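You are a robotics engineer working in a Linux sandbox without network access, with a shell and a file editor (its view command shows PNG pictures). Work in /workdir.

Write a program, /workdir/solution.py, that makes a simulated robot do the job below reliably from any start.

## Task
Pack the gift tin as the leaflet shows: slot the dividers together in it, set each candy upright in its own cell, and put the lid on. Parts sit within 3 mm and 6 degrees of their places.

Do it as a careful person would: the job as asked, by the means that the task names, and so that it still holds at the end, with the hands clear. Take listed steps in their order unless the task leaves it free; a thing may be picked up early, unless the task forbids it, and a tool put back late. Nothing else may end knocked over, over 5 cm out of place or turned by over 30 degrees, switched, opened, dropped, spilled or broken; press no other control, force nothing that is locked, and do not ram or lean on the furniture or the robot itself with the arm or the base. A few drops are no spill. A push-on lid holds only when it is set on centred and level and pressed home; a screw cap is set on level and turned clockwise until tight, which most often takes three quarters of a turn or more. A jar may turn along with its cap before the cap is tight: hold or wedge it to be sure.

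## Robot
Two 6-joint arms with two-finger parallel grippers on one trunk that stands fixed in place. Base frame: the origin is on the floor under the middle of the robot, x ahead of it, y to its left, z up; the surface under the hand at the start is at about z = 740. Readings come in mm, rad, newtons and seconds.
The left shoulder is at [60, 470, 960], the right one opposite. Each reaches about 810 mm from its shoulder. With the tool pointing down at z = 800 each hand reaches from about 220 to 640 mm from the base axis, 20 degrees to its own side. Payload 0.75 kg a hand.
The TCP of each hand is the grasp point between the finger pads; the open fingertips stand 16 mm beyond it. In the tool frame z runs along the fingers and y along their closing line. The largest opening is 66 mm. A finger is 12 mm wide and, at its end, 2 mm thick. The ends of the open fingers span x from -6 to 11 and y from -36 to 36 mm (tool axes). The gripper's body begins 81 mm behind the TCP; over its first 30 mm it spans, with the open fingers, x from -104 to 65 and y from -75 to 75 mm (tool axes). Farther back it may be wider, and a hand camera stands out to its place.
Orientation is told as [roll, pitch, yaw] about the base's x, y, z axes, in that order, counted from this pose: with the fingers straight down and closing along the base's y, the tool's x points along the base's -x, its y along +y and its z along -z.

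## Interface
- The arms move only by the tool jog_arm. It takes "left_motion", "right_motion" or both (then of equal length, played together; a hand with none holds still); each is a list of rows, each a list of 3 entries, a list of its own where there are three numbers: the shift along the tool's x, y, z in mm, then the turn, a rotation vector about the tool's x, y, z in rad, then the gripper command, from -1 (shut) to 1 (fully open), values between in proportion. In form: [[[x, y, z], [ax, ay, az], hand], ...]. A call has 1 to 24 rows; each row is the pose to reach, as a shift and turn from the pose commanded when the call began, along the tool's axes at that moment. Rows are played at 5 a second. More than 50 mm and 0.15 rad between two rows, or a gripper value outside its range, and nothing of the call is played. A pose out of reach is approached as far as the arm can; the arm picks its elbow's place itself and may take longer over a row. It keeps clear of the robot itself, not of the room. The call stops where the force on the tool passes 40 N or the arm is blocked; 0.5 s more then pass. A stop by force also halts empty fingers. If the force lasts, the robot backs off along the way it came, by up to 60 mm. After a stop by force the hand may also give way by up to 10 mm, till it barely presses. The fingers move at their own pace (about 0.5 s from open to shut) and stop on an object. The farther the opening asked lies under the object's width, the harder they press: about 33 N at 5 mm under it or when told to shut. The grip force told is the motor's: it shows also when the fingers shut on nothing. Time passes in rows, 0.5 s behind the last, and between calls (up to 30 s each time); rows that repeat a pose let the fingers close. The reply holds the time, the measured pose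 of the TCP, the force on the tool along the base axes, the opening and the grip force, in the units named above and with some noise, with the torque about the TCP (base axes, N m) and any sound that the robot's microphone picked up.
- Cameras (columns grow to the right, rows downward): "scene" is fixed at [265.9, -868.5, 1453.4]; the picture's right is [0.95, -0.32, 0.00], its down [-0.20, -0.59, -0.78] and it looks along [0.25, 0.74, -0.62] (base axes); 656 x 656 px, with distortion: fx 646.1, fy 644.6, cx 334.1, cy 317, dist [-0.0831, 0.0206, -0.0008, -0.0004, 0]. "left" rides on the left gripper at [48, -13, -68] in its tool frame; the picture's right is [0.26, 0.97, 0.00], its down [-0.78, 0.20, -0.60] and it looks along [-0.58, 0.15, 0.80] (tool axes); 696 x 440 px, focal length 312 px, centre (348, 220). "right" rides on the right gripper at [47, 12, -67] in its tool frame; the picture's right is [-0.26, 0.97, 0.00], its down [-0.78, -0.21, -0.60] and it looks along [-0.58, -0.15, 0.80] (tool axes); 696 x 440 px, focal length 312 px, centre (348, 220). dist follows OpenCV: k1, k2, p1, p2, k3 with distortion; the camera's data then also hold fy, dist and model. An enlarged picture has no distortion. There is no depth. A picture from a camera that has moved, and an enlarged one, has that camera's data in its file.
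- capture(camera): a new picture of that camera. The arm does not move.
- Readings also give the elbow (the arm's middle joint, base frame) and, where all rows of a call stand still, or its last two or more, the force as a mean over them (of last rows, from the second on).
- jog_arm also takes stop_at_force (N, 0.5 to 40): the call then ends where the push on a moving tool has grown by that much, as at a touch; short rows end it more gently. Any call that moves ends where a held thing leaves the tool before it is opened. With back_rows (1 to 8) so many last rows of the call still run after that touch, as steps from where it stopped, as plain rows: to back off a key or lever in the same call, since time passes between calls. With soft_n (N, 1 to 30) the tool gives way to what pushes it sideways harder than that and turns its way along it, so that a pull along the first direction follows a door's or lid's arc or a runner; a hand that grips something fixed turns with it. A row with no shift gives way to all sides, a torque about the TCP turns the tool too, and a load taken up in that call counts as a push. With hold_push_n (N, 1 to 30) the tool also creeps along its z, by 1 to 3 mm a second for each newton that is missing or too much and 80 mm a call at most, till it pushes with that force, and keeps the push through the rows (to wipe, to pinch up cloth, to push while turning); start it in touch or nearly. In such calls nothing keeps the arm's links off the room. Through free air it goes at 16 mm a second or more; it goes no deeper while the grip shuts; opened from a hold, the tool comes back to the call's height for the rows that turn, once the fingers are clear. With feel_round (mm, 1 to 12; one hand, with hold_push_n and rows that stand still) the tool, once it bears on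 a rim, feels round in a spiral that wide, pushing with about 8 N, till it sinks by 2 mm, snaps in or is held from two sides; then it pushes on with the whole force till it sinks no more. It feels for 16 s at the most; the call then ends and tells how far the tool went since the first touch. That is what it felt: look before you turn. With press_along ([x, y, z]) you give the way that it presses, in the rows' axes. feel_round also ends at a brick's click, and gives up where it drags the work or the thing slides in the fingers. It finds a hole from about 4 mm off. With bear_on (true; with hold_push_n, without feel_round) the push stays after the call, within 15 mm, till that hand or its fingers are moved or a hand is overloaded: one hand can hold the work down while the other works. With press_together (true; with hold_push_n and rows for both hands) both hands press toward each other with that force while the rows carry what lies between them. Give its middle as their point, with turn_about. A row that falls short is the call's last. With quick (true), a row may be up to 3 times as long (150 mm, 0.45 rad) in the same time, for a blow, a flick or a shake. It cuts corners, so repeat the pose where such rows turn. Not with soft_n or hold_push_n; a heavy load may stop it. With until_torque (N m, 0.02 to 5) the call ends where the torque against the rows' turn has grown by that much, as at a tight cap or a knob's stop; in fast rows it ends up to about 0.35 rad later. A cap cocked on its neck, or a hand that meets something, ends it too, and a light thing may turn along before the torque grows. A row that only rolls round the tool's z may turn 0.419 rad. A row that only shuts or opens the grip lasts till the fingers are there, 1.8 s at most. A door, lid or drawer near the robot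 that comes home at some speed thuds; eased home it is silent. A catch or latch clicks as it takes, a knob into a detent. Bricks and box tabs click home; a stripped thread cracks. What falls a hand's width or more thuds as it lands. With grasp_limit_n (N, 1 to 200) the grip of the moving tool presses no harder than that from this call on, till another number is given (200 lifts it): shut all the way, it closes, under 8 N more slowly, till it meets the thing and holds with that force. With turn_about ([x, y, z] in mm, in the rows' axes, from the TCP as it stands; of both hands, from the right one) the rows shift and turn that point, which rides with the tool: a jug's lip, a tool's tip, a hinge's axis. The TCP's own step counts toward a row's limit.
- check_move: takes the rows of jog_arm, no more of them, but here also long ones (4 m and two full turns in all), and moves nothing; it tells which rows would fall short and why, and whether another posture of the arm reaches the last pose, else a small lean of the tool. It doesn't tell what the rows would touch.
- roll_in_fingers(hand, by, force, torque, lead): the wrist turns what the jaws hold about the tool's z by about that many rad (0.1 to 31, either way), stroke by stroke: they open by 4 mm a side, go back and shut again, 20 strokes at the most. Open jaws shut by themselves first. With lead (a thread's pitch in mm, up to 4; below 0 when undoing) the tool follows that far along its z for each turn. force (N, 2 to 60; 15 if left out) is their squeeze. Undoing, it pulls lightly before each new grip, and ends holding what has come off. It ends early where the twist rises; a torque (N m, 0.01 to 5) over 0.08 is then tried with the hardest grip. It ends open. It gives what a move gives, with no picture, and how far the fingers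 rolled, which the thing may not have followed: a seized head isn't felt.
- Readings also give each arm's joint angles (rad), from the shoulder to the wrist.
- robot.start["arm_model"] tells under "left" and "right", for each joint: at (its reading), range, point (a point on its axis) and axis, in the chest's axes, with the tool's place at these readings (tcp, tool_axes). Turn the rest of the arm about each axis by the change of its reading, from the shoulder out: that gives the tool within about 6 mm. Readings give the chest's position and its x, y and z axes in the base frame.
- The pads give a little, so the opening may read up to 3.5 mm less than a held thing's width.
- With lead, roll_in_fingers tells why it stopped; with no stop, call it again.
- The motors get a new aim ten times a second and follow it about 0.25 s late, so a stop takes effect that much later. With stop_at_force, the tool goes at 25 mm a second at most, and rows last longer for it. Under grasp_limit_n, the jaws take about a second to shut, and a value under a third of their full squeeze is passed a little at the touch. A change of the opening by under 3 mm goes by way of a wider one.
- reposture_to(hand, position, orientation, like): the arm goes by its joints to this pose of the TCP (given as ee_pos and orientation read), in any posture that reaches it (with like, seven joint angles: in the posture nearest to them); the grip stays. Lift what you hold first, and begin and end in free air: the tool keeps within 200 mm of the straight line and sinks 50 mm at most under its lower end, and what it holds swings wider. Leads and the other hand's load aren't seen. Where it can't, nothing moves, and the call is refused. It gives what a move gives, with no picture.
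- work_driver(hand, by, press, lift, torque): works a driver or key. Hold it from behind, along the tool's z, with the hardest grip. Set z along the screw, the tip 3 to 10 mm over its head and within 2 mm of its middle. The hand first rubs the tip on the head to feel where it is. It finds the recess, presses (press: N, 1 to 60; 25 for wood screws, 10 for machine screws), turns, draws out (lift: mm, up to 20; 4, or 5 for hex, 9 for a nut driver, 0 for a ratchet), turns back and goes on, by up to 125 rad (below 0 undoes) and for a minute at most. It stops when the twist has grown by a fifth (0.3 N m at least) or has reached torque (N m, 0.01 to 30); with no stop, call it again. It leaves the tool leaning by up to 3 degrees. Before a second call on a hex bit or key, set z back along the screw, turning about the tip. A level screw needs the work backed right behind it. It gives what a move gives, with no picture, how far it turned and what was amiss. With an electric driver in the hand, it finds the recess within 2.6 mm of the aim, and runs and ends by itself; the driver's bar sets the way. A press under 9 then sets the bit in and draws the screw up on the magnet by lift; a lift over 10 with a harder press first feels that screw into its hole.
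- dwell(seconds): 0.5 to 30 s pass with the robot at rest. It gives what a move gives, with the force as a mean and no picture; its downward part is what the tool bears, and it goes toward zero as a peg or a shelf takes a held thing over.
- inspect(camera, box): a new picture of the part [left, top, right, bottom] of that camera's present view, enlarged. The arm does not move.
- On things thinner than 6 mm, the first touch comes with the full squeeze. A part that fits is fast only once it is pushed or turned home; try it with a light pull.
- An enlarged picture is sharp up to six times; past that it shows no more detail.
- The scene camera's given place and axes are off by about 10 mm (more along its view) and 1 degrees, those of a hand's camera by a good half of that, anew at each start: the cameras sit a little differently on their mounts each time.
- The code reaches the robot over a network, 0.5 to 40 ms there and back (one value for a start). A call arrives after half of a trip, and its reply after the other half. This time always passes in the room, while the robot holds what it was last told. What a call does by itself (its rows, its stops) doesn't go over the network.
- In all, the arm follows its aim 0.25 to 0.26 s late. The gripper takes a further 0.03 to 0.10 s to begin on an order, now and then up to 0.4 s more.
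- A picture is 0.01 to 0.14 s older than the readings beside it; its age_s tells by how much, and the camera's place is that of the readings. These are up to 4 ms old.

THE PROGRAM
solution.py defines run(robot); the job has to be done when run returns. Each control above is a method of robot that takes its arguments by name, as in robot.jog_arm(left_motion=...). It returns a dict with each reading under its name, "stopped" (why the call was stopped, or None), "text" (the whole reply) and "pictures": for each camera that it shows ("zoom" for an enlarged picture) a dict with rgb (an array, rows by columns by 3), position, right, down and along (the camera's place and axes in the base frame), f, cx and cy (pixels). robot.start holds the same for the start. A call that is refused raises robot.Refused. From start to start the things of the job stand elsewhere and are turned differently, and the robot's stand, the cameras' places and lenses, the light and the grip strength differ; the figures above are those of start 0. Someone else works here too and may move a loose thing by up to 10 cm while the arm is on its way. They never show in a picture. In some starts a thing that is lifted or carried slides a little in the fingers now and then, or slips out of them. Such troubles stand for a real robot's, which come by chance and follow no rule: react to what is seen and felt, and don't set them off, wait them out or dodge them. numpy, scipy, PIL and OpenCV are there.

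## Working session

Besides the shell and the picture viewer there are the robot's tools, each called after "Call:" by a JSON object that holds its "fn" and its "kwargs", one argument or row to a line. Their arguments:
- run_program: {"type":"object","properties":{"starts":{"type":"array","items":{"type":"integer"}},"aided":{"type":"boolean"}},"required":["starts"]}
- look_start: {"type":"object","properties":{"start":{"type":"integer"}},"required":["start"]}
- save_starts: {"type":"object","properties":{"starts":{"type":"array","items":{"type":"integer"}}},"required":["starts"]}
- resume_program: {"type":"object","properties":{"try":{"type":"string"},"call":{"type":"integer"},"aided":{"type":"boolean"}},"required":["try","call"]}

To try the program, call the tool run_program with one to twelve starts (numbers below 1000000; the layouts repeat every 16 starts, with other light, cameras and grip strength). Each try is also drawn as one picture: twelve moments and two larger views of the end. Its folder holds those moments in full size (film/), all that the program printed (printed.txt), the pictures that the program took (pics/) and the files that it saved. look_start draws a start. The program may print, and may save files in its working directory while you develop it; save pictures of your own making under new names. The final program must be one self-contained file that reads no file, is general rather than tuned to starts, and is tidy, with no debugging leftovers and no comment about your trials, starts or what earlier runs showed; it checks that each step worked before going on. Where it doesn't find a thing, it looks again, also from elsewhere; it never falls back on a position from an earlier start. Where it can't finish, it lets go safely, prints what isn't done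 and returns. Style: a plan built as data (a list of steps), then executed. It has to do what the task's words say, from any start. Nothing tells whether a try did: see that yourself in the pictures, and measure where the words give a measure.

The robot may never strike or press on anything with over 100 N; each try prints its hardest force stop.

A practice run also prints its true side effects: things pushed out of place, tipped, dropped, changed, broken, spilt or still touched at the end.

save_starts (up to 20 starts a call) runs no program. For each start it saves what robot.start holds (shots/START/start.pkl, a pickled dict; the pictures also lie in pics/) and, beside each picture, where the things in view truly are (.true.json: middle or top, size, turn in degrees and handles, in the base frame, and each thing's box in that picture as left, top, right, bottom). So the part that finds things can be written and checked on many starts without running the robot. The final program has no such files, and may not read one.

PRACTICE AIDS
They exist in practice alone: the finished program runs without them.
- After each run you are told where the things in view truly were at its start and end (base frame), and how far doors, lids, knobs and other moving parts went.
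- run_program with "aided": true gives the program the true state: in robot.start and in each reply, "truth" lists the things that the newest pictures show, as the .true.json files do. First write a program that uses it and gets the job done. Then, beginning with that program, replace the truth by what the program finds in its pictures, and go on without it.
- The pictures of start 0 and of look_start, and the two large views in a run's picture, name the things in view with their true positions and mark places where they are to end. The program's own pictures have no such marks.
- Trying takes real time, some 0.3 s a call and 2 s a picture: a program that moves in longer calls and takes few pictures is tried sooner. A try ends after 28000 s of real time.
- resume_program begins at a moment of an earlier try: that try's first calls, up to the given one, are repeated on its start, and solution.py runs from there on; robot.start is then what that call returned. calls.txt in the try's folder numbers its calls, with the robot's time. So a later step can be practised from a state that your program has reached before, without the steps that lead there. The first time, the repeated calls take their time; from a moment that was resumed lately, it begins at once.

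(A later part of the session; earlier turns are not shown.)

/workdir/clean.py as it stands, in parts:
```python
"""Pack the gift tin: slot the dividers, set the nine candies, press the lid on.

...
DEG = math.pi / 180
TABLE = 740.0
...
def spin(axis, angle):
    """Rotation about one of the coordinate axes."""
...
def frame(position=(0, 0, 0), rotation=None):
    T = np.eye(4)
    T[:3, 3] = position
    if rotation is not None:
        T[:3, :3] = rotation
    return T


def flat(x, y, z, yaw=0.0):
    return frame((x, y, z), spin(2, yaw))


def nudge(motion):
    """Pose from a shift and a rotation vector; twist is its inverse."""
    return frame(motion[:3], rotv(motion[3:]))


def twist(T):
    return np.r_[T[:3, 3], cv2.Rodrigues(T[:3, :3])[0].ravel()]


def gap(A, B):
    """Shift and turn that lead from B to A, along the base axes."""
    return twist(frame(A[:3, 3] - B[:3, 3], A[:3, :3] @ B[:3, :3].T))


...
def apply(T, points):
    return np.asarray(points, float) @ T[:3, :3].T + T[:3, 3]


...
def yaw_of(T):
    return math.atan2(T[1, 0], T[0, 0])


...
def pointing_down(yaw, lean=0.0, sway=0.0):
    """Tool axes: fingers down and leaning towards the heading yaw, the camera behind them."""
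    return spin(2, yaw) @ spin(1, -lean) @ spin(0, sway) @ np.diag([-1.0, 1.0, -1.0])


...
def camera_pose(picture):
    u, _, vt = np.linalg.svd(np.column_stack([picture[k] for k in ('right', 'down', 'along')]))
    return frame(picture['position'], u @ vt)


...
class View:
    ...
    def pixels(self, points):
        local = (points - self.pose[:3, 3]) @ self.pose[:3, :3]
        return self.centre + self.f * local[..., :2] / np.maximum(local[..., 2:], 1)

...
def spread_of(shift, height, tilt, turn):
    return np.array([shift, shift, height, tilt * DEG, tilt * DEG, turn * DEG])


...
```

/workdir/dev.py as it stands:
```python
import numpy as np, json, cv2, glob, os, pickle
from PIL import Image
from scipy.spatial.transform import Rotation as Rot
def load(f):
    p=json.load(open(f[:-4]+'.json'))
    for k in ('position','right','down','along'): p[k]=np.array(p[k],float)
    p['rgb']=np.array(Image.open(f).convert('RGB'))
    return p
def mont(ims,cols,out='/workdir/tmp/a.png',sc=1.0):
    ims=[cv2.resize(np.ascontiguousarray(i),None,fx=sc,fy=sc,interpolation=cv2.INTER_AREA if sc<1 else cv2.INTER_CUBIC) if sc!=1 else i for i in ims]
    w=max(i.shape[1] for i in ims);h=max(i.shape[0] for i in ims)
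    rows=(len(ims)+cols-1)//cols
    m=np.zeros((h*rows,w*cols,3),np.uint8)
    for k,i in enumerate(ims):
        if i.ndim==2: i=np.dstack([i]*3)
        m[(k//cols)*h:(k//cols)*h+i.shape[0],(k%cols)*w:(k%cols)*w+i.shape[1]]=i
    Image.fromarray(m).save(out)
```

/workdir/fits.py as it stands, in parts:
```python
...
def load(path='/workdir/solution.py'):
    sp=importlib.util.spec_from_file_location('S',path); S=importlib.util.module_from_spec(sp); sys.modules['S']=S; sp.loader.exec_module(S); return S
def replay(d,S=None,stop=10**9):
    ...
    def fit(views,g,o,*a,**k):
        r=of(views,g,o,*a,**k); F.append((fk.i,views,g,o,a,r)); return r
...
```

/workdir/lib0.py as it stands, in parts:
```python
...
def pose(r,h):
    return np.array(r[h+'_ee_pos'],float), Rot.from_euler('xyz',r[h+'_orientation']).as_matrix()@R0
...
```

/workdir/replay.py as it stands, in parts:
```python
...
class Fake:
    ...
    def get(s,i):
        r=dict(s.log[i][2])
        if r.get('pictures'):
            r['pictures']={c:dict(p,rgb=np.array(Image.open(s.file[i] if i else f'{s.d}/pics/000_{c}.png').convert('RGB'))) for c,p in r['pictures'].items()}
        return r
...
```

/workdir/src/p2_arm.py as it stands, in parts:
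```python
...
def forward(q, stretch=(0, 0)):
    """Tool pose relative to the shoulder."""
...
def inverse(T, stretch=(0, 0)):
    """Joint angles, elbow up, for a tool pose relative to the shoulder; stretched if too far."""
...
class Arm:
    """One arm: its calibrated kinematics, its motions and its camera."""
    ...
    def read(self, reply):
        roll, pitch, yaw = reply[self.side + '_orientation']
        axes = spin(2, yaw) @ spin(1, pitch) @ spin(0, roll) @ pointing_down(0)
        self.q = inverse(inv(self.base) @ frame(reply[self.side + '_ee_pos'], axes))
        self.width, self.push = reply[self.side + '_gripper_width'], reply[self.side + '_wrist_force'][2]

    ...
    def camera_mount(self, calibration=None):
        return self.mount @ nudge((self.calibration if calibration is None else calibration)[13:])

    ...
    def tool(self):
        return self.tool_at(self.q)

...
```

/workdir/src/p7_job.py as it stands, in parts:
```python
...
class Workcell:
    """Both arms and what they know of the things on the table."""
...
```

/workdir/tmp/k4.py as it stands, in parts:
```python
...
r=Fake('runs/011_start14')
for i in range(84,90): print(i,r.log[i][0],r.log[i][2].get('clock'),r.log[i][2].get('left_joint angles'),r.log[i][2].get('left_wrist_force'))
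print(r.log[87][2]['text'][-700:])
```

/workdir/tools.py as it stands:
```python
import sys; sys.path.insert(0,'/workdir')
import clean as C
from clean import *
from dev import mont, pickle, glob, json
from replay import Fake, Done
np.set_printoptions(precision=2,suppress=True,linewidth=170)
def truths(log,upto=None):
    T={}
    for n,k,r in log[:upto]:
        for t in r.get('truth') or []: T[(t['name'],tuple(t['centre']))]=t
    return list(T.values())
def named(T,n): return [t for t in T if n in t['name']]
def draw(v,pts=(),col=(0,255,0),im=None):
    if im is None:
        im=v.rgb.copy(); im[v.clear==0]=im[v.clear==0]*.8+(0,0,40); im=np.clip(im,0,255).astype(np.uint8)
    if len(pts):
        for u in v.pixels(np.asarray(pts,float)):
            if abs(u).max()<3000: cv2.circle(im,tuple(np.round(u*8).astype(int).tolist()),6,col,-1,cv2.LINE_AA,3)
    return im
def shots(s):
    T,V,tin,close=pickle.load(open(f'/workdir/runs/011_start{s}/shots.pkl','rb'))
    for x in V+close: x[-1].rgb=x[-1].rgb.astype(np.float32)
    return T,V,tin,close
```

```bash
cd /workdir; cat > tmp/lag.py <<'EOF'
import sys; sys.path.insert(0,'/workdir')
from tools import *
np.set_printoptions(precision=1,suppress=True,linewidth=170,sign=' ')
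def commands(d):
    """per call: side, list of commanded poses (rows), measured q, reply"""
    F=Fake('/workdir/runs/'+d); log=F.log
    class R: start=F.start
    A={s:Arm(R,s) for s in('left','right')}; out={}
    for i,(n,k,r) in enumerate(log):
        if n=='reposture_to':
            a=A[k['hand']]; o=k['orientation']; a.command=inv(a.base)@frame(k['position'],spin(2,o[2])@spin(1,o[1])@spin(0,o[0])@pointing_down(0)); a.read(r)
        if n=='jog_arm':
            s='left' if 'left_motion' in k else 'right'; a=A[s]
            P=[a.command@nudge(np.r_[row[0],row[1]]) for row in k[s+'_motion']]; out[i]=(s,[a.command]+P,None,r); a.command=P[-1]; a.read(r); out[i]=(s,out[i][1],a.q.copy(),r)
    return out
def trace(C,a,b):
    for i in range(a,b+1):
        if i not in C: continue
        s,P,q,r=C[i]; c=inverse(P[-1]); c0=inverse(P[0]); T=forward(q); ax=spin(2,q[0]); e=gap(T,P[-1])
        print(i,len(P)-1,'dcmd',(c-c0)[[1,2,4]]*1e3,'lag',(q-c)[[1,2,4]]*1e3,'err',(e[:3]@ax)[[0,2]],round((e[3:]@ax)[1]*1e3,1),'F',(np.array(r[s+'_wrist_force'])@ax)[[0,2]])
if __name__=='__main__':
    C=commands('022_start2'); trace(C,156,167); trace(C,172,183); C=commands('022_start7'); trace(C,206,218)
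EOF
python tmp/lag.py | sed 's/  */ /g'
```

```text
156 5 dcmd [41. 0. -3.] lag [ 9.7 -6.3 8.7] err [-1.2 -3.6] 11.9 F [ 1.2 1.9]
157 2 dcmd [ 9.5 9.7 -19.2] lag [ 7.9 -5.1 5.2] err [-0.6 -2.9] 7.9 F [ 2.3 2.1]
158 2 dcmd [ 9.4 9.9 -19.3] lag [ 9.7 -6.2 7.2] err [-1. -3.7] 10.5 F [ 2.6 2.2]
159 2 dcmd [ 8.5 3.9 -12.5] lag [ 8.9 -3.5 3. ] err [-0.9 -4. ] 8.3 F [ 1.8 1.4]
160 2 dcmd [ 5.9 2.4 -8.4] lag [ 5.9 -0.3 2.9] err [-1.4 -3.2] 8.3 F [ 2.7 1.9]
161 2 dcmd [ 5.7 -0.5 -5.2] lag [ 9.9 -0.4 5.4] err [-2.5 -5.4] 14.6 F [-1. 1.4]
162 2 dcmd [ 4.1 -2.7 -1.4] lag [12.1 -0.3 6.6] err [-3.2 -6.8] 18.1 F [-2.4 1. ]
163 2 dcmd [ 4.1 -2.8 -1.4] lag [ 12.3 5. 5.2] err [-4.6 -8.4] 22.2 F [-6.2 1.1]
164 2 dcmd [ 5.8 -4. -1.8] lag [ 8.9 11.1 3.5] err [-5.6 -8.2] 23.1 F [-6.3 2. ]
165 2 dcmd [ 4.2 -3. -1.3] lag [ 9.3 8.3 8.4] err [-5.8 -7.7] 25.7 F [-7.7 0.8]
166 2 dcmd [ 4.2 -3. -1.2] lag [ 10.3 9.2 6.5] err [-5.9 -8.5] 25.7 F [-9.3 0.5]
167 2 dcmd [ 4.2 -3. -1.2] lag [ 8.5 12. 5.5] err [-6.3 -8.3] 25.7 F [-7.8 1.6]
172 5 dcmd [40.8 0. -3. ] lag [ 5.8 -3.1 3.2] err [-0.5 -2.3] 5.9 F [ 1.6 0.9]
173 2 dcmd [ 8. 12.7 -20.6] lag [ 5.3 -4.5 5.2] err [-0.4 -1.6] 5.9 F [ 1.3 1.2]
174 2 dcmd [ 10.1 8.7 -18.8] lag [ 6.5 -5.2 2. ] err [ 0.2 -2.1] 3.2 F [ 1.3 1.8]
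175 2 dcmd [ 7.2 8.2 -15.4] lag [ 0.9 5. -0.9] err [-1.5 -1.9] 4.9 F [ 2.5 2.7]
176 2 dcmd [10. -3.7 -6.3] lag [ 2.5 9.6 -2. ] err [-3. -4.1] 9.9 F [-1.4 0.6]
177 2 dcmd [ 6.7 -4.3 -2.4] lag [ 6.7 12.1 0.7] err [-5. -7.2] 19.3 F [-6.9 0.7]
178 2 dcmd [ 4.1 -2.7 -1.4] lag [ 4.2 17.1 -1.8] err [-5.6 -7.2] 19.3 F [-7. 0.6]
179 2 dcmd [ 4.2 -2.8 -1.4] lag [ 4.3 17.6 -2.4] err [-5.7 -7.4] 19.3 F [-7. 0.6]
180 2 dcmd [ 6.2 -4.2 -2. ] lag [ 8.4 13.8 -2.7] err [-5.2 -8.6] 19.3 F [-7.3 1. ]
181 2 dcmd [ 4.2 -2.9 -1.3] lag [ 8.6 11.9 -1. ] err [-5. -8.2] 19.3 F [-8.7 1. ]
182 2 dcmd [ 4.2 -2.9 -1.3] lag [ 7.3 12.7 -0.5] err [-5.1 -7.7] 19.3 F [-6.7 1.1]
183 2 dcmd [ 4.2 -3. -1.3] lag [ 9.2 11.2 0.8] err [-5.3 -8.4] 21.0 F [-8.8 2. ]
206 5 dcmd [-0. 8. -3.] lag [-1.1 5.7 1.3] err [-2.1 -1. ] 6.1 F [ 1.9 1.1]
207 2 dcmd [ 14.3 4.1 -18.2] lag [ 2.7 3.6 0.7] err [-1.8 -2.2] 7.3 F [ 0.6 2.5]
208 2 dcmd [ 14. 4.6 -18.5] lag [ 0.5 4.6 0.2] err [-1.8 -1.4] 5.6 F [ 1.3 1.8]
209 2 dcmd [ 11.1 3. -14.1] lag [-4. 3.1 2.9] err [-1.1 1.2] 2.0 F [ 0.3 4.5]
210 2 dcmd [ 7.9 5.1 -12.9] lag [-2.7 -0.2 3.8] err [-0.3 1.4] 1.0 F [-0. 5.4]
211 2 dcmd [ 4.7 5.3 -10.1] lag [ 4.9 -1.5 3.2] err [-0.9 -2.1] 6.8 F [ 1.9 2.3]
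212 2 dcmd [ 2.8 0.6 -3.5] lag [ 4.1 1.7 1. ] err [-1.5 -2.4] 6.8 F [ 0.6 1.4]
213 2 dcmd [ 4.1 -1.9 -2.2] lag [ 2.6 3.4 2.3] err [-2.1 -2.1] 8.4 F [-1.2 2.3]
214 2 dcmd [ 4.1 -2. -2.2] lag [ 2.5 5.5 3.3] err [-3. -2.6] 11.2 F [-1.5 2.2]
215 2 dcmd [ 6.6 -3.3 -3.3] lag [ 2.3 8.6 3.5] err [-4.2 -3.3] 14.2 F [-3. 2.]
216 2 dcmd [ 4.2 -2.1 -2. ] lag [ 3.5 10.6 1.4] err [-4.7 -4.4] 15.4 F [-3.6 2.5]
217 2 dcmd [ 4.2 -2.1 -2. ] lag [ 1.2 11.6 4.4] err [-5.3 -3.5] 17.0 F [-3.3 1.8]
218 2 dcmd [ 4.2 -2.1 -2.1] lag [ 3.7 11.5 4.7] err [-5.8 -4.7] 19.8 F [-3.8 1.9]
```

```bash
cd /workdir; cat > tmp/q.py <<'EOF'
import sys,re; sys.path.insert(0,'/workdir')
from tools import *
for d in ('022_start2','022_start7'):
    log=pickle.load(open(f'/workdir/runs/{d}/log.pkl','rb')); print(d)
    for l in open(f'/workdir/runs/{d}/notes.txt'):
        m=re.match(r'\[(\d+)\] (PECK|floor)',l)
        if m and int(m[1])<500:
            i=int(m[1]); out=[]
            for j in range(i-(6 if m[2]=='PECK' else 2),i+1):
                T=log[j][2].get('truth') or []; tin=named(T,'gift tin'); D=[t for t in named(T,' divider') if tin and norm(np.subtract(t['centre'],tin[0]['centre']))<60]
                if not D: continue
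                t=max(D,key=lambda t:t['centre'][2]); F=flat(*tin[0]['centre'][:2],TABLE,tin[0]['yaw']*DEG); p=apply(inv(F),t['centre'])
                out.append('%.0f/z%.0f/t%d/F%.0f'%(abs(p[1 if 'long' in t['name'] else 0]),p[2]-10,t['tilt'],log[j][2]['left_wrist_force'][2]))
            print(i,m[2][0],' '.join(out),tin[0]['centre'][:2],tin[0]['yaw'])
EOF
python tmp/q.py
```

```text
022_start2
167 P 25/z27/t0/F1 26/z24/t1/F1 27/z21/t1/F1 27/z20/t1/F2 27/z18/t1/F1 27/z16/t1/F0 26/z15/t1/F2 [361.0, -29.0] 8.0
183 P 28/z25/t1/F1 28/z24/t1/F1 28/z22/t1/F1 27/z19/t1/F1 26/z17/t1/F1 26/z17/t1/F1 26/z14/t1/F2 [359.0, -27.0] 8.0
204 P 24/z19/t1/F4 24/z19/t1/F6 25/z18/t1/F5 25/z16/t2/F6 25/z16/t2/F4 25/z16/t2/F5 25/z14/t3/F6 [360.0, -31.0] 7.0
221 P 26/z27/t4/F2 26/z26/t4/F1 26/z25/t4/F1 26/z22/t4/F1 26/z21/t4/F2 26/z19/t4/F1 27/z15/t4/F2 [360.0, -30.0] 7.0
235 P 24/z36/t4/F1 23/z34/t4/F3 23/z30/t4/F2 24/z27/t4/F1 25/z25/t4/F3 24/z25/t4/F4 24/z24/t4/F5 [359.0, -29.0] 8.0
252 P 26/z28/t4/F2 26/z26/t4/F2 27/z24/t4/F2 28/z21/t4/F2 27/z19/t4/F2 28/z17/t4/F1 28/z14/t4/F2 [358.0, -28.0] 8.0
274 P 25/z26/t4/F1 26/z24/t4/F2 25/z23/t4/F4 26/z19/t4/F2 26/z18/t4/F2 26/z16/t4/F0 26/z15/t4/F0 [357.0, -27.0] 9.0
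281 f 27/z5/t2/F6 27/z4/t1/F5 26/z3/t1/F9 [360.0, -31.0] 9.0
022_start7
218 P 28/z26/t5/F1 28/z25/t5/F2 29/z23/t5/F2 28/z20/t5/F2 28/z17/t5/F2 28/z17/t5/F2 28/z14/t5/F2 [352.0, 52.0] -180.0
229 P 27/z59/t5/F0 27/z53/t5/F1 26/z44/t5/F2 27/z38/t5/F2 27/z34/t5/F3 27/z32/t5/F5 27/z30/t7/F6 [351.0, 53.0] 180.0
247 P 28/z30/t7/F3 28/z27/t7/F2 29/z25/t7/F3 29/z23/t7/F2 29/z19/t6/F2 29/z18/t6/F2 29/z15/t6/F2 [351.0, 54.0] 180.0
260 P 26/z50/t7/F2 26/z42/t7/F2 27/z36/t7/F2 27/z33/t7/F2 26/z30/t7/F3 25/z30/t7/F4 25/z29/t7/F11 [349.0, 55.0] 179.0
278 P 28/z27/t7/F2 29/z26/t7/F3 29/z23/t7/F3 28/z20/t7/F2 29/z19/t7/F1 29/z16/t7/F2 29/z14/t7/F2 [349.0, 57.0] 179.0
289 P 26/z60/t7/F2 25/z53/t7/F2 26/z45/t7/F2 26/z38/t7/F2 26/z32/t7/F2 26/z29/t7/F4 26/z29/t7/F6 [348.0, 58.0] 178.0
306 P 28/z28/t7/F2 28/z26/t7/F2 28/z23/t7/F2 29/z20/t6/F2 29/z19/t6/F2 29/z17/t6/F2 29/z16/t6/F0 [347.0, 58.0] 178.0
313 f 26/z4/t1/F6 26/z4/t0/F7 26/z3/t0/F16 [349.0, 57.0] 178.0
355 P 26/z23/t1/F2 25/z20/t1/F2 25/z20/t1/F4 26/z19/t0/F6 26/z19/t0/F6 26/z18/t0/F8 26/z18/t0/F9 [348.0, 57.0] 178.0
375 P 25/z22/t1/F1 25/z20/t1/F2 25/z19/t1/F2 26/z18/t1/F2 26/z17/t1/F3 26/z17/t1/F4 26/z17/t1/F6 [346.0, 56.0] 178.0
396 P 26/z22/t1/F2 26/z20/t1/F4 26/z20/t1/F5 26/z20/t1/F6 27/z18/t1/F6 27/z18/t1/F6 27/z16/t2/F5 [345.0, 56.0] 177.0
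399 f 27/z14/t4/F6 27/z11/t6/F12 27/z11/t6/F16 [345.0, 56.0] 177.0
416 P 28/z30/t6/F4 27/z26/t6/F2 27/z24/t6/F2 27/z23/t6/F3 26/z19/t6/F3 26/z17/t7/F2 26/z14/t7/F1 [342.0, 59.0] 178.0
419 f 27/z12/t6/F5 28/z11/t6/F9 28/z11/t5/F12 [343.0, 58.0] 178.0
457 P 31/z32/t8/F6 30/z30/t9/F6 30/z29/t10/F6 30/z27/t11/F6 30/z25/t13/F6 30/z23/t14/F6 30/z22/t15/F10 [343.0, 58.0] 178.0
475 P 28/z28/t14/F1 28/z25/t13/F1 28/z23/t13/F3 29/z22/t13/F4 29/z21/t13/F3 30/z21/t13/F5 30/z20/t13/F8 [343.0, 56.0] 177.0
493 P 27/z29/t14/F2 28/z27/t13/F2 28/z22/t13/F2 28/z22/t13/F2 28/z22/t13/F3 29/z20/t13/F5 29/z20/t13/F7 [343.0, 54.0] 177.0
```

```bash
cd /workdir; cat > tmp/q.py <<'EOF'
import sys; sys.path.insert(0,'/workdir')
from fits import *
np.set_printoptions(precision=2,suppress=True,linewidth=170)
for run in ('022_start2','022_start7'):
    S=load(); d='/workdir/runs/'+run; log=pickle.load(open(d+'/log.pkl','rb')); R=[]
    op=S.Arm.play; st={}
    oi=S.Workcell.__init__
    def init(s,r): oi(s,r); st['P']=s
    S.Workcell.__init__=init
    def play(a,*x,**k):
        op(a,*x,**k); P=st['P']
        if P.held and 'divider' in P.held.part.kind:
            i=S.REC.r.i; T=log[i][2]['truth']; me=a.tool@S.inv(P.held.grip); c=S.apply(me,(0,0,10))
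            t=min([t for t in T if 'divider' in t['name']],key=lambda t:np.linalg.norm(c-t['centre'])); tin=[t for t in T if t['name']=='gift tin']
            if tin: R.append((i,c[2]-740,*(c-t['centre']),(np.degrees(S.yaw_of(me))-t['yaw']+90)%180-90,*(P.tin.pose[:3,3]+(0,0,21)-tin[0]['centre']),(np.degrees(S.yaw_of(P.tin.pose))-tin[0]['yaw']+90)%180-90))
    S.Arm.play=play
    replay(d,S,stop=300 if run[-1]=='2' else 330); R=np.array(R); print(run)
    for lo,hi in((90,200),(60,90),(40,60),(20,40)):
        m=(R[:,1]>lo)&(R[:,1]<=hi); print(lo,m.sum(),'divider',R[m,2:6].mean(0),'tin',R[m,6:].mean(0))
    print(st['P'].left.calibration*np.r_[[57]*8,[1]*8,[57]*3])
EOF
python tmp/q.py
```

```text
022_start2
90 0 divider [nan nan nan nan] tin [nan nan nan nan]
60 38 divider [-3.15  0.68 -0.5   0.  ] tin [-2.52 -0.58 -0.34 -0.24]
40 23 divider [-2.99  0.9  -0.48 -0.11] tin [-2.87 -0.33 -0.32 -0.14]
20 56 divider [-3.11  1.08 -0.55 -0.16] tin [-2.71 -0.3  -0.33 -0.07]
[-0.18  0.48 -0.08  0.62  1.42 -2.41 -0.07 -0.39  0.16  0.41  3.62 -0.16  0.32  5.53 -0.8   2.97 -0.1  -0.31 -0.21]
022_start7
90 0 divider [nan nan nan nan] tin [nan nan nan nan]
60 33 divider [-5.82 -0.85 -1.47 -0.02] tin [-4.37 -0.29 -0.64  0.38]
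40 26 divider [-5.98 -0.69 -1.39 -0.04] tin [-4.69  0.13 -0.64  0.2 ]
20 41 divider [-6.11 -0.37 -1.59 -0.15] tin [-4.78 -0.11 -0.68  0.35]
[  1.63  -0.16   0.59  -4.96   1.41   2.06   0.11  -0.48   0.37   1.49   5.16  -1.42  -0.04   0.77   2.06 -19.75   0.32  -0.12  -0.48]/workdir/tmp/q.py:19: RuntimeWarning: Mean of empty slice.
  m=(R[:,1]>lo)&(R[:,1]<=hi); print(lo,m.sum(),'divider',R[m,2:6].mean(0),'tin',R[m,6:].mean(0))
numpy/_core/_methods.py:136: RuntimeWarning: invalid value encountered in divide
  ret = um.true_divide(
```

```bash
cd /workdir; grep -h '\] tin\|PECK\|hold' runs/022_start2/notes.txt | sed -n '2,18p' | sed 's/  */ /g'; cat > tmp/q.py <<'EOF'
import sys; sys.path.insert(0,'/workdir')
from fits import *
np.set_printoptions(precision=2,suppress=True,linewidth=170)
S=load(); st={}; oi=S.Workcell.__init__
def init(s,r): oi(s,r); st['P']=s
S.Workcell.__init__=init
S,F=replay('/workdir/runs/022_start2',S,stop=160); P=st['P']; a=P.left
log=pickle.load(open('/workdir/runs/022_start2/log.pkl','rb'))
i,v,g,o,ar,r=[f for f in F if f[3] is S.tin_outline][-1]; v=v[0]
cam=S.inv(r.pose)@v.pose; print(i,'camera in tin',cam[:3,3])
div=v.pose@S.inv(a.camera_mount())@S.inv(P.held.grip); print('divider in tin',(S.inv(r.pose)@div)[:3,3],'cam in divider',(S.inv(div)@v.pose)[:3,3])
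print([(t['name'],t['centre'],t['yaw'],t['size']) for t in log[i][2]['truth'] if 'tin' in t['name'] or t['centre'][2]>770])
free=S.fit([v],r.pose,o,S.spread_of(5,5,3,3),(3,2,1.5,1.5)); print('free',S.twist(S.inv(r.pose)@free.pose)*(1,1,1,57,57,57),np.sqrt(np.diag(np.linalg.inv(free.information)))*(1,1,1,57,57,57))
im=np.clip(v.rgb,0,255).astype(np.uint8); k=2; im=cv2.resize(im,None,fx=k,fy=k,interpolation=cv2.INTER_CUBIC)
for y in(1,-1):
  for z in (0,20):
    p=(v.pixels(S.apply(div,[(x,y,z) for x in np.linspace(-87,87,30)]))+.5)*k-.5
    for u in p:
        if abs(u).max()<3000: cv2.circle(im,tuple(np.round(u*8).astype(int).tolist()),8,(0,255,0) if z else (255,0,0),-1,cv2.LINE_AA,3)
mont([im[:800,450:950]],1)
EOF
python tmp/q.py
```

```text
[151] hold 14 0.78 [ 0. 0.02 -0. -0. -0. -0.04]
[154] tin 105 0.98 [-1.77 0.64 -0.43 0.05 -0.03 -0.08]
[167] PECK 0.5 True [-2.11 -2.19 1.14 21.42] True [-1.96 -2.08 0.94 14.92] 1.6
[170] tin 103 0.96 [-0.84 1.76 -0.4 0.05 -0.01 0.13]
[183] PECK -0.5 True [-3.71 -3.52 1.43 21.96] True [-1.41 -1.58 0.31 14.25] 2.0
[186] tin 102 0.95 [-0.43 -0.13 -0.27 0.03 -0.01 0.03]
[204] PECK 1 True [-1.07 -0.58 1.22 23.24] True [ 3.83 3.72 -1.39 13.64] 5.8
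[207] tin 104 0.96 [ 0.07 -2.44 -0.25 0.01 -0.02 -0.61]
[221] PECK -1 True [-1.72 -1.11 0.29 21.79] True [-2.77 -2.21 0.34 14.69] 2.1
[224] tin 107 0.99 [-0.78 1.37 -0.36 0.04 -0.01 0.42]
[235] PECK 1.5 False [ 0.79 1.29 0.08 24. ] False [ 0.79 1.29 0.08 24. ] 5.0
[238] tin 104 0.96 [-0.45 0.05 -0.29 0.03 -0.01 0.07]
[252] PECK -1.5 True [-2.75 -2.5 0.67 20.9 ] True [-4.45 -4.01 1.28 13.13] 2.1
[255] tin 107 0.99 [-0.95 1.84 -0.38 0.05 -0. 0.55]
[274] PECK 0 True [-1.4 -1.73 0.21 19.04] True [-1.15 -1.14 0.29 14.14] 0.4
[300] hold 16 0.89 [ 0. 0.02 0. -0. -0. 0.18]
154 camera in tin [103.21  32.92 158.55]
divider in tin [61.76 25.58 60.55] cam in divider [-41.21  -7.75  98.07]
[('gift tin', [361.0, -29.0, 761.0], 8.0, [182.0, 166.0, 42.0]), ('long divider', [418.0, 5.0, 811.0], -172.0, [174.0, 2.0, 20.0])]
free [ 0.16 -0.05 -0.16  0.19 -0.22 -0.04] [0.75 0.42 1.05 1.02 0.86 0.31]
```

View /workdir/tmp/a.png

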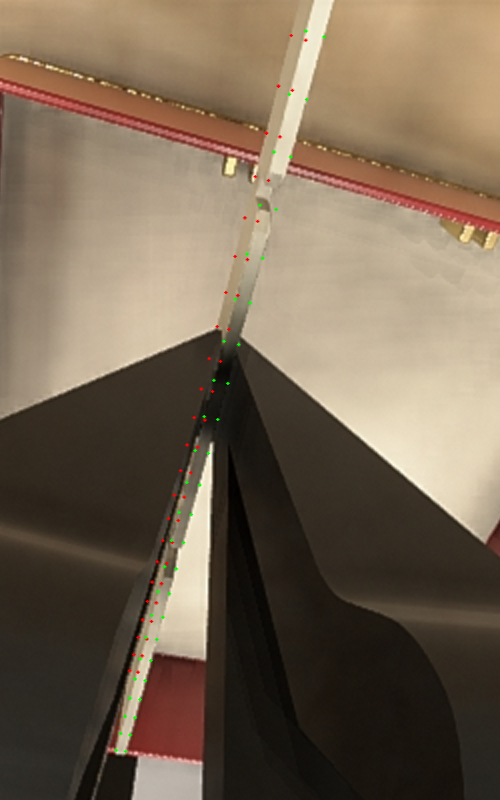

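```bash
cd /workdir; cat > tmp/q.py <<'EOF'
import sys; sys.path.insert(0,'/workdir')
from fits import *
np.set_printoptions(precision=1,suppress=True,linewidth=170)
S=load(); st={}; oi=S.Workcell.__init__; op=S.Arm.play
log=pickle.load(open('/workdir/runs/022_start2/log.pkl','rb'))
def init(s,r): oi(s,r); st['P']=s
S.Workcell.__init__=init
def play(a,*x,**k):
    op(a,*x,**k); P=st['P']; i=S.REC.r.i
    if P.held and 'divider' in P.held.part.kind:
        T=log[i][2]['truth']; c=S.apply(a.tool@S.inv(P.held.grip),(0,0,10))
        t=min([t for t in T if 'divider' in t['name']],key=lambda t:np.linalg.norm(c-t['centre'])); tin=[t for t in T if t['name']=='gift tin']
        print(i,c,c-t['centre'],'tin',P.tin.pose[:2,3],tin and tin[0]['centre'][:2],file=sys.stderr)
S.Arm.play=play
replay('/workdir/runs/022_start2',S,stop=174)
EOF
python tmp/q.py 2>&1 | sed 's/  */ /g'
```

```text
150 [379.91 95.08 788.88] [-3.09 1.08 -0.12] tin [359.88 -29.94] [361.0, -29.0]
153 [414.89 5.89 810.53] [-3.11 0.89 -0.47] tin [359.88 -29.94] [361.0, -29.0]
155 [354.07 -3.85 806.99] [-3.93 1.15 -0.01] tin [358.03 -29.55] [361.0, -29.0]
156 [354.41 -4.25 807.5 ] [-3.59 0.75 -0.5 ] tin [358.03 -29.55] [361.0, -29.0]
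157 [354.42 -4.61 800.15] [-3.58 0.39 -0.85] tin [358.03 -29.55] [361.0, -29.0]
158 [353.96 -3.86 791.43] [-3.04 1.14 -0.57] tin [358.03 -29.55] [361.0, -29.0]
159 [353.87 -4.08 785.3 ] [-3.13 0.92 -0.7 ] tin [358.03 -29.55] [361.0, -29.0]
160 [353.76 -3.57 782.08] [-3.24 1.43 0.08] tin [358.03 -29.55] [361.0, -29.0]
161 [353.41 -2.64 776.9 ] [-3.59 1.36 -0.1 ] tin [358.03 -29.55] [361.0, -29.0]
162 [353.25 -2.38 774.11] [-3.75 0.62 0.11] tin [358.03 -29.55] [361.0, -29.0]
163 [353.02 -1.3 771.02] [-2.98 0.7 0.02] tin [358.03 -29.55] [361.0, -29.0]
164 [352.82 -0.97 769.11] [-3.18 1.03 -0.89] tin [358.03 -29.55] [361.0, -29.0]
165 [353.07 -1.03 768.12] [-2.93 0.97 0.12] tin [358.03 -29.55] [361.0, -29.0]
166 [353.26 -1.32 765.82] [-2.74 0.68 -0.18] tin [358.03 -29.55] [361.0, -29.0]
167 [353.26 -1.42 764.51] [-3.74 1.58 -0.49] tin [358.03 -29.55] [361.0, -29.0]
168 [352.77 -0.6 810.71] [-3.23 0.4 -0.29] tin [358.03 -29.55] [360.0, -27.0]
169 [413.75 6.3 810.51] [-3.25 0.3 0.51] tin [358.03 -29.55] [360.0, -27.0]
171 [353.98 -1.44 806.39] [-3.02 0.56 -0.61] tin [356.97 -27.92] [360.0, -27.0]
172 [354.19 -1.96 808.77] [-3.81 1.04 -0.23] tin [356.97 -27.92] [360.0, -27.0]
173 [353.28 -1.74 801.44] [-3.72 0.26 -0.56] tin [356.97 -27.92] [360.0, -27.0]
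```

```bash
cd /workdir; cat > tmp/q.py <<'EOF'
import sys; sys.path.insert(0,'/workdir')
from tools import *
for d in('022_start2','022_start7'):
    F=Fake('/workdir/runs/'+d); log=F.log
    class R: start=F.start
    A={s:Arm(R,s) for s in('left','right')}; rows=[]
    for i,(n,k,r) in enumerate(log):
        if n=='jog_arm':
            for a in A.values(): a.read(r)
        if n=='capture' and k['camera']=='left':
            a=A['left']; p=r['pictures']['left']; T=inv(a.base)@camera_pose(p)@inv(a.mount); rows.append((i,*twist(inv(forward(a.q))@T)*(1,1,1,57,57,57),p.get('age_s',-1)))
    rows=np.array(rows); print(d,'mean',rows[:,1:].mean(0),'sd',rows[:,1:].std(0)); print(rows[(rows[:,0]>140)&(rows[:,0]<210)])
print(log[154][0],list(log[210][2].keys()),[l[2]['text'][:300] for l in log if l[0]=='capture'][:1])
EOF
python tmp/q.py 2>&1 | sed 's/  */ /g'
```

```text
022_start2 mean [ 0.1 0.81 0.33 -0.05 0.05 0.02 0.03] sd [0.53 0.85 0.26 0.04 0.05 0.04 0.01]
[[151. -0.19 -0.34 -0.17 -0.01 0.08 -0.01 0.04]
 [154. 0.61 1.87 0.44 -0.04 0.12 -0.02 0.02]
 [170. 0.93 1.6 0.4 0.04 0.09 -0.04 0.02]
 [186. 0.89 1.43 0.42 -0.07 0.07 -0.01 0.05]
 [207. 0.79 1.65 0.3 0.02 0.09 0. 0.04]]
022_start7 mean [ 0.71 0.22 0.03 -0.05 0.01 0.01 0.04] sd [0.59 0.41 0.2 0.04 0.04 0.03 0.01]
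[[159. 0.28 0.81 0.47 -0.03 0.03 0.02 0.04]
 [162. 0.83 1.49 0.29 -0.1 -0.12 0.03 0.05]
 [165. 1.84 0.77 0.29 -0.08 -0.02 0.02 0.03]
 [168. 0.61 -0.15 -0.33 -0. -0.01 -0. 0.02]
 [170. 0.21 0.44 0.23 0.03 -0.03 0.03 0.04]
 [190. 0.31 0.26 -0.04 -0.03 -0.01 -0.01 0.04]
 [202. 0.36 0.54 0.02 -0.06 -0.04 0.03 0.02]
 [204. 0.19 0.14 0.34 -0.06 0.04 -0.04 0.04]]
jog_arm ['stopped', 'text', 'clock', 'left_ee_pos', 'left_orientation', 'left_wrist_force', 'left_wrist_torque', 'left_gripper_width', 'left_grasp_force', 'left_joint angles', 'left_elbow', 'right_ee_pos', 'right_orientation', 'right_wrist_force', 'right_wrist_torque', 'right_gripper_width', 'right_grasp_force', 'right_joint angles', 'right_elbow', "left joints allow a turn about the tool's z of", 'chest position', 'chest axes', 'truth', 'pictures'] ['taken']
```

```bash
cd /workdir; sed -n '150,158p;168,173p' runs/022_start2/calls.txt | cut -c1-150; cat > tmp/q.py <<'EOF'
import sys; sys.path.insert(0,'/workdir')
from tools import *
F=Fake('/workdir/runs/022_start2'); log=F.log
class R: start=F.start
a=Arm(R,'left')
for i in (150,151,153,154,169,170):
    n,k,r=log[i]
    if n=='jog_arm': a.read(r); print(i,n,r['clock'],len(k['left_motion']),r['left_ee_pos'],r['left_orientation'],a.q*1000,np.array(r['left_joint angles'])*1000)
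    else:
        p=r['pictures']['left']; T=camera_pose(p)@inv(a.mount); print(i,n,[x for x in r if x!='truth'],{x:p[x] for x in p if x not in('right','down','along')},T[:3,3],inverse(inv(a.base)@T)*1000)
EOF
python tmp/q.py 2>&1 | sed 's/  */ /g'
```

```text
150 303.2 s jog_arm
151 303.2 s capture
152 308.6 s jog_arm
153 310.3 s jog_arm
154 310.3 s capture
155 312.4 s jog_arm
156 313.9 s jog_arm
157 314.8 s jog_arm
158 315.7 s jog_arm
168 325.6 s jog_arm
169 327.7 s jog_arm
170 327.7 s capture
171 329.9 s jog_arm
172 331.4 s jog_arm
173 332.3 s jog_arm
150 jog_arm 303.2 5 [382.3, 91.9, 805.5] [-0.021, 0.085, 0.058] [-832.93 707.85 1362.41 -88.54 1110.06 -850.9 ] [ 833. 712. 0. 1360. 91. 1112. 848.]
151 capture ['stopped', 'text', 'taken', 'pictures'] {'position': array([342.2, 77.3, 878.1]), 'f': 311.8, 'cx': 348.0, 'cy': 220.0, 'age_s': 0.037} [382.52 91.58 805.66] [-832.64 709.41 1358.9 -89.48 1113. -850.48]
153 jog_arm 310.3 6 [416.4, 2.3, 827.1] [0.016, 0.087, -3.042] [-942.47 968.21 782.85 68.93 1333.28 2085.92] [ 942. 970. 0. 782. -70. 1332. -2086.]
154 capture ['stopped', 'text', 'taken', 'pictures'] {'position': array([456.5, 19. , 898.8]), 'f': 311.8, 'cx': 348.0, 'cy': 220.0, 'age_s': 0.021} [417.22 0.49 826.74] [-943.66 978.08 764.9 70.39 1339.71 2084.51]
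169 jog_arm 327.7 8 [415.2, 2.8, 827.1] [0.02, 0.089, -3.044] [-943.5 956.66 805.55 68.83 1317.62 2086.2 ] [ 944. 960. 0. 801. -70. 1318. -2086.]
170 capture ['stopped', 'text', 'taken', 'pictures'] {'position': array([455.5, 19.9, 898.9]), 'f': 311.8, 'cx': 348.0, 'cy': 220.0, 'age_s': 0.023} [416.31 1.3 826.82] [-944.07 967.37 785.7 70.49 1326.56 2085.22]
```

```bash
cd /workdir; cat > tmp/q.py <<'EOF'
import sys; sys.path.insert(0,'/workdir')
from tools import *
for d in('022_start2','022_start7'):
  F=Fake('/workdir/runs/'+d); log=F.log
  class R: start=F.start
  for s in('left','right'):
    a=Arm(R,s); M=[];b=[];W=[]
    for i,(n,k,r) in enumerate(log):
        if n=='jog_arm': a.read(r)
        if n=='capture' and k['camera']==s and log[i-1][0]=='jog_arm':
            T=a.base@forward(a.q); C=camera_pose(r['pictures'][s]); M.append(np.c_[np.eye(3),T[:3,:3]]); b.append(C[:3,3]-T[:3,3]); W.append(twist(inv(T@a.mount)@C)[3:])
    M=np.vstack(M); b=np.concatenate(b); x=np.linalg.lstsq(M,b,rcond=None)[0]; print(d,s,x,'res',(M@x-b).reshape(-1,3).std(0),'rot mrad',np.std(W,0)*1e3)
EOF
python tmp/q.py
```

```text
022_start2 left [  0.37  -0.9    0.43  47.52 -12.54 -67.78] res [0.16 0.13 0.13] rot mrad [0.88 0.63 0.76]
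022_start2 right [ -0.28   0.78  -0.05  47.45  12.64 -67.92] res [0.16 0.18 0.14] rot mrad [0.86 0.57 0.64]
022_start7 left [  0.62  -0.53   0.27  43.07 -11.46 -61.58] res [0.15 0.18 0.14] rot mrad [0.75 0.64 0.69]
022_start7 right [ -0.58   0.45   0.01  47.49  12.6  -67.8 ] res [0.14 0.16 0.15] rot mrad [0.74 0.77 0.64]
```

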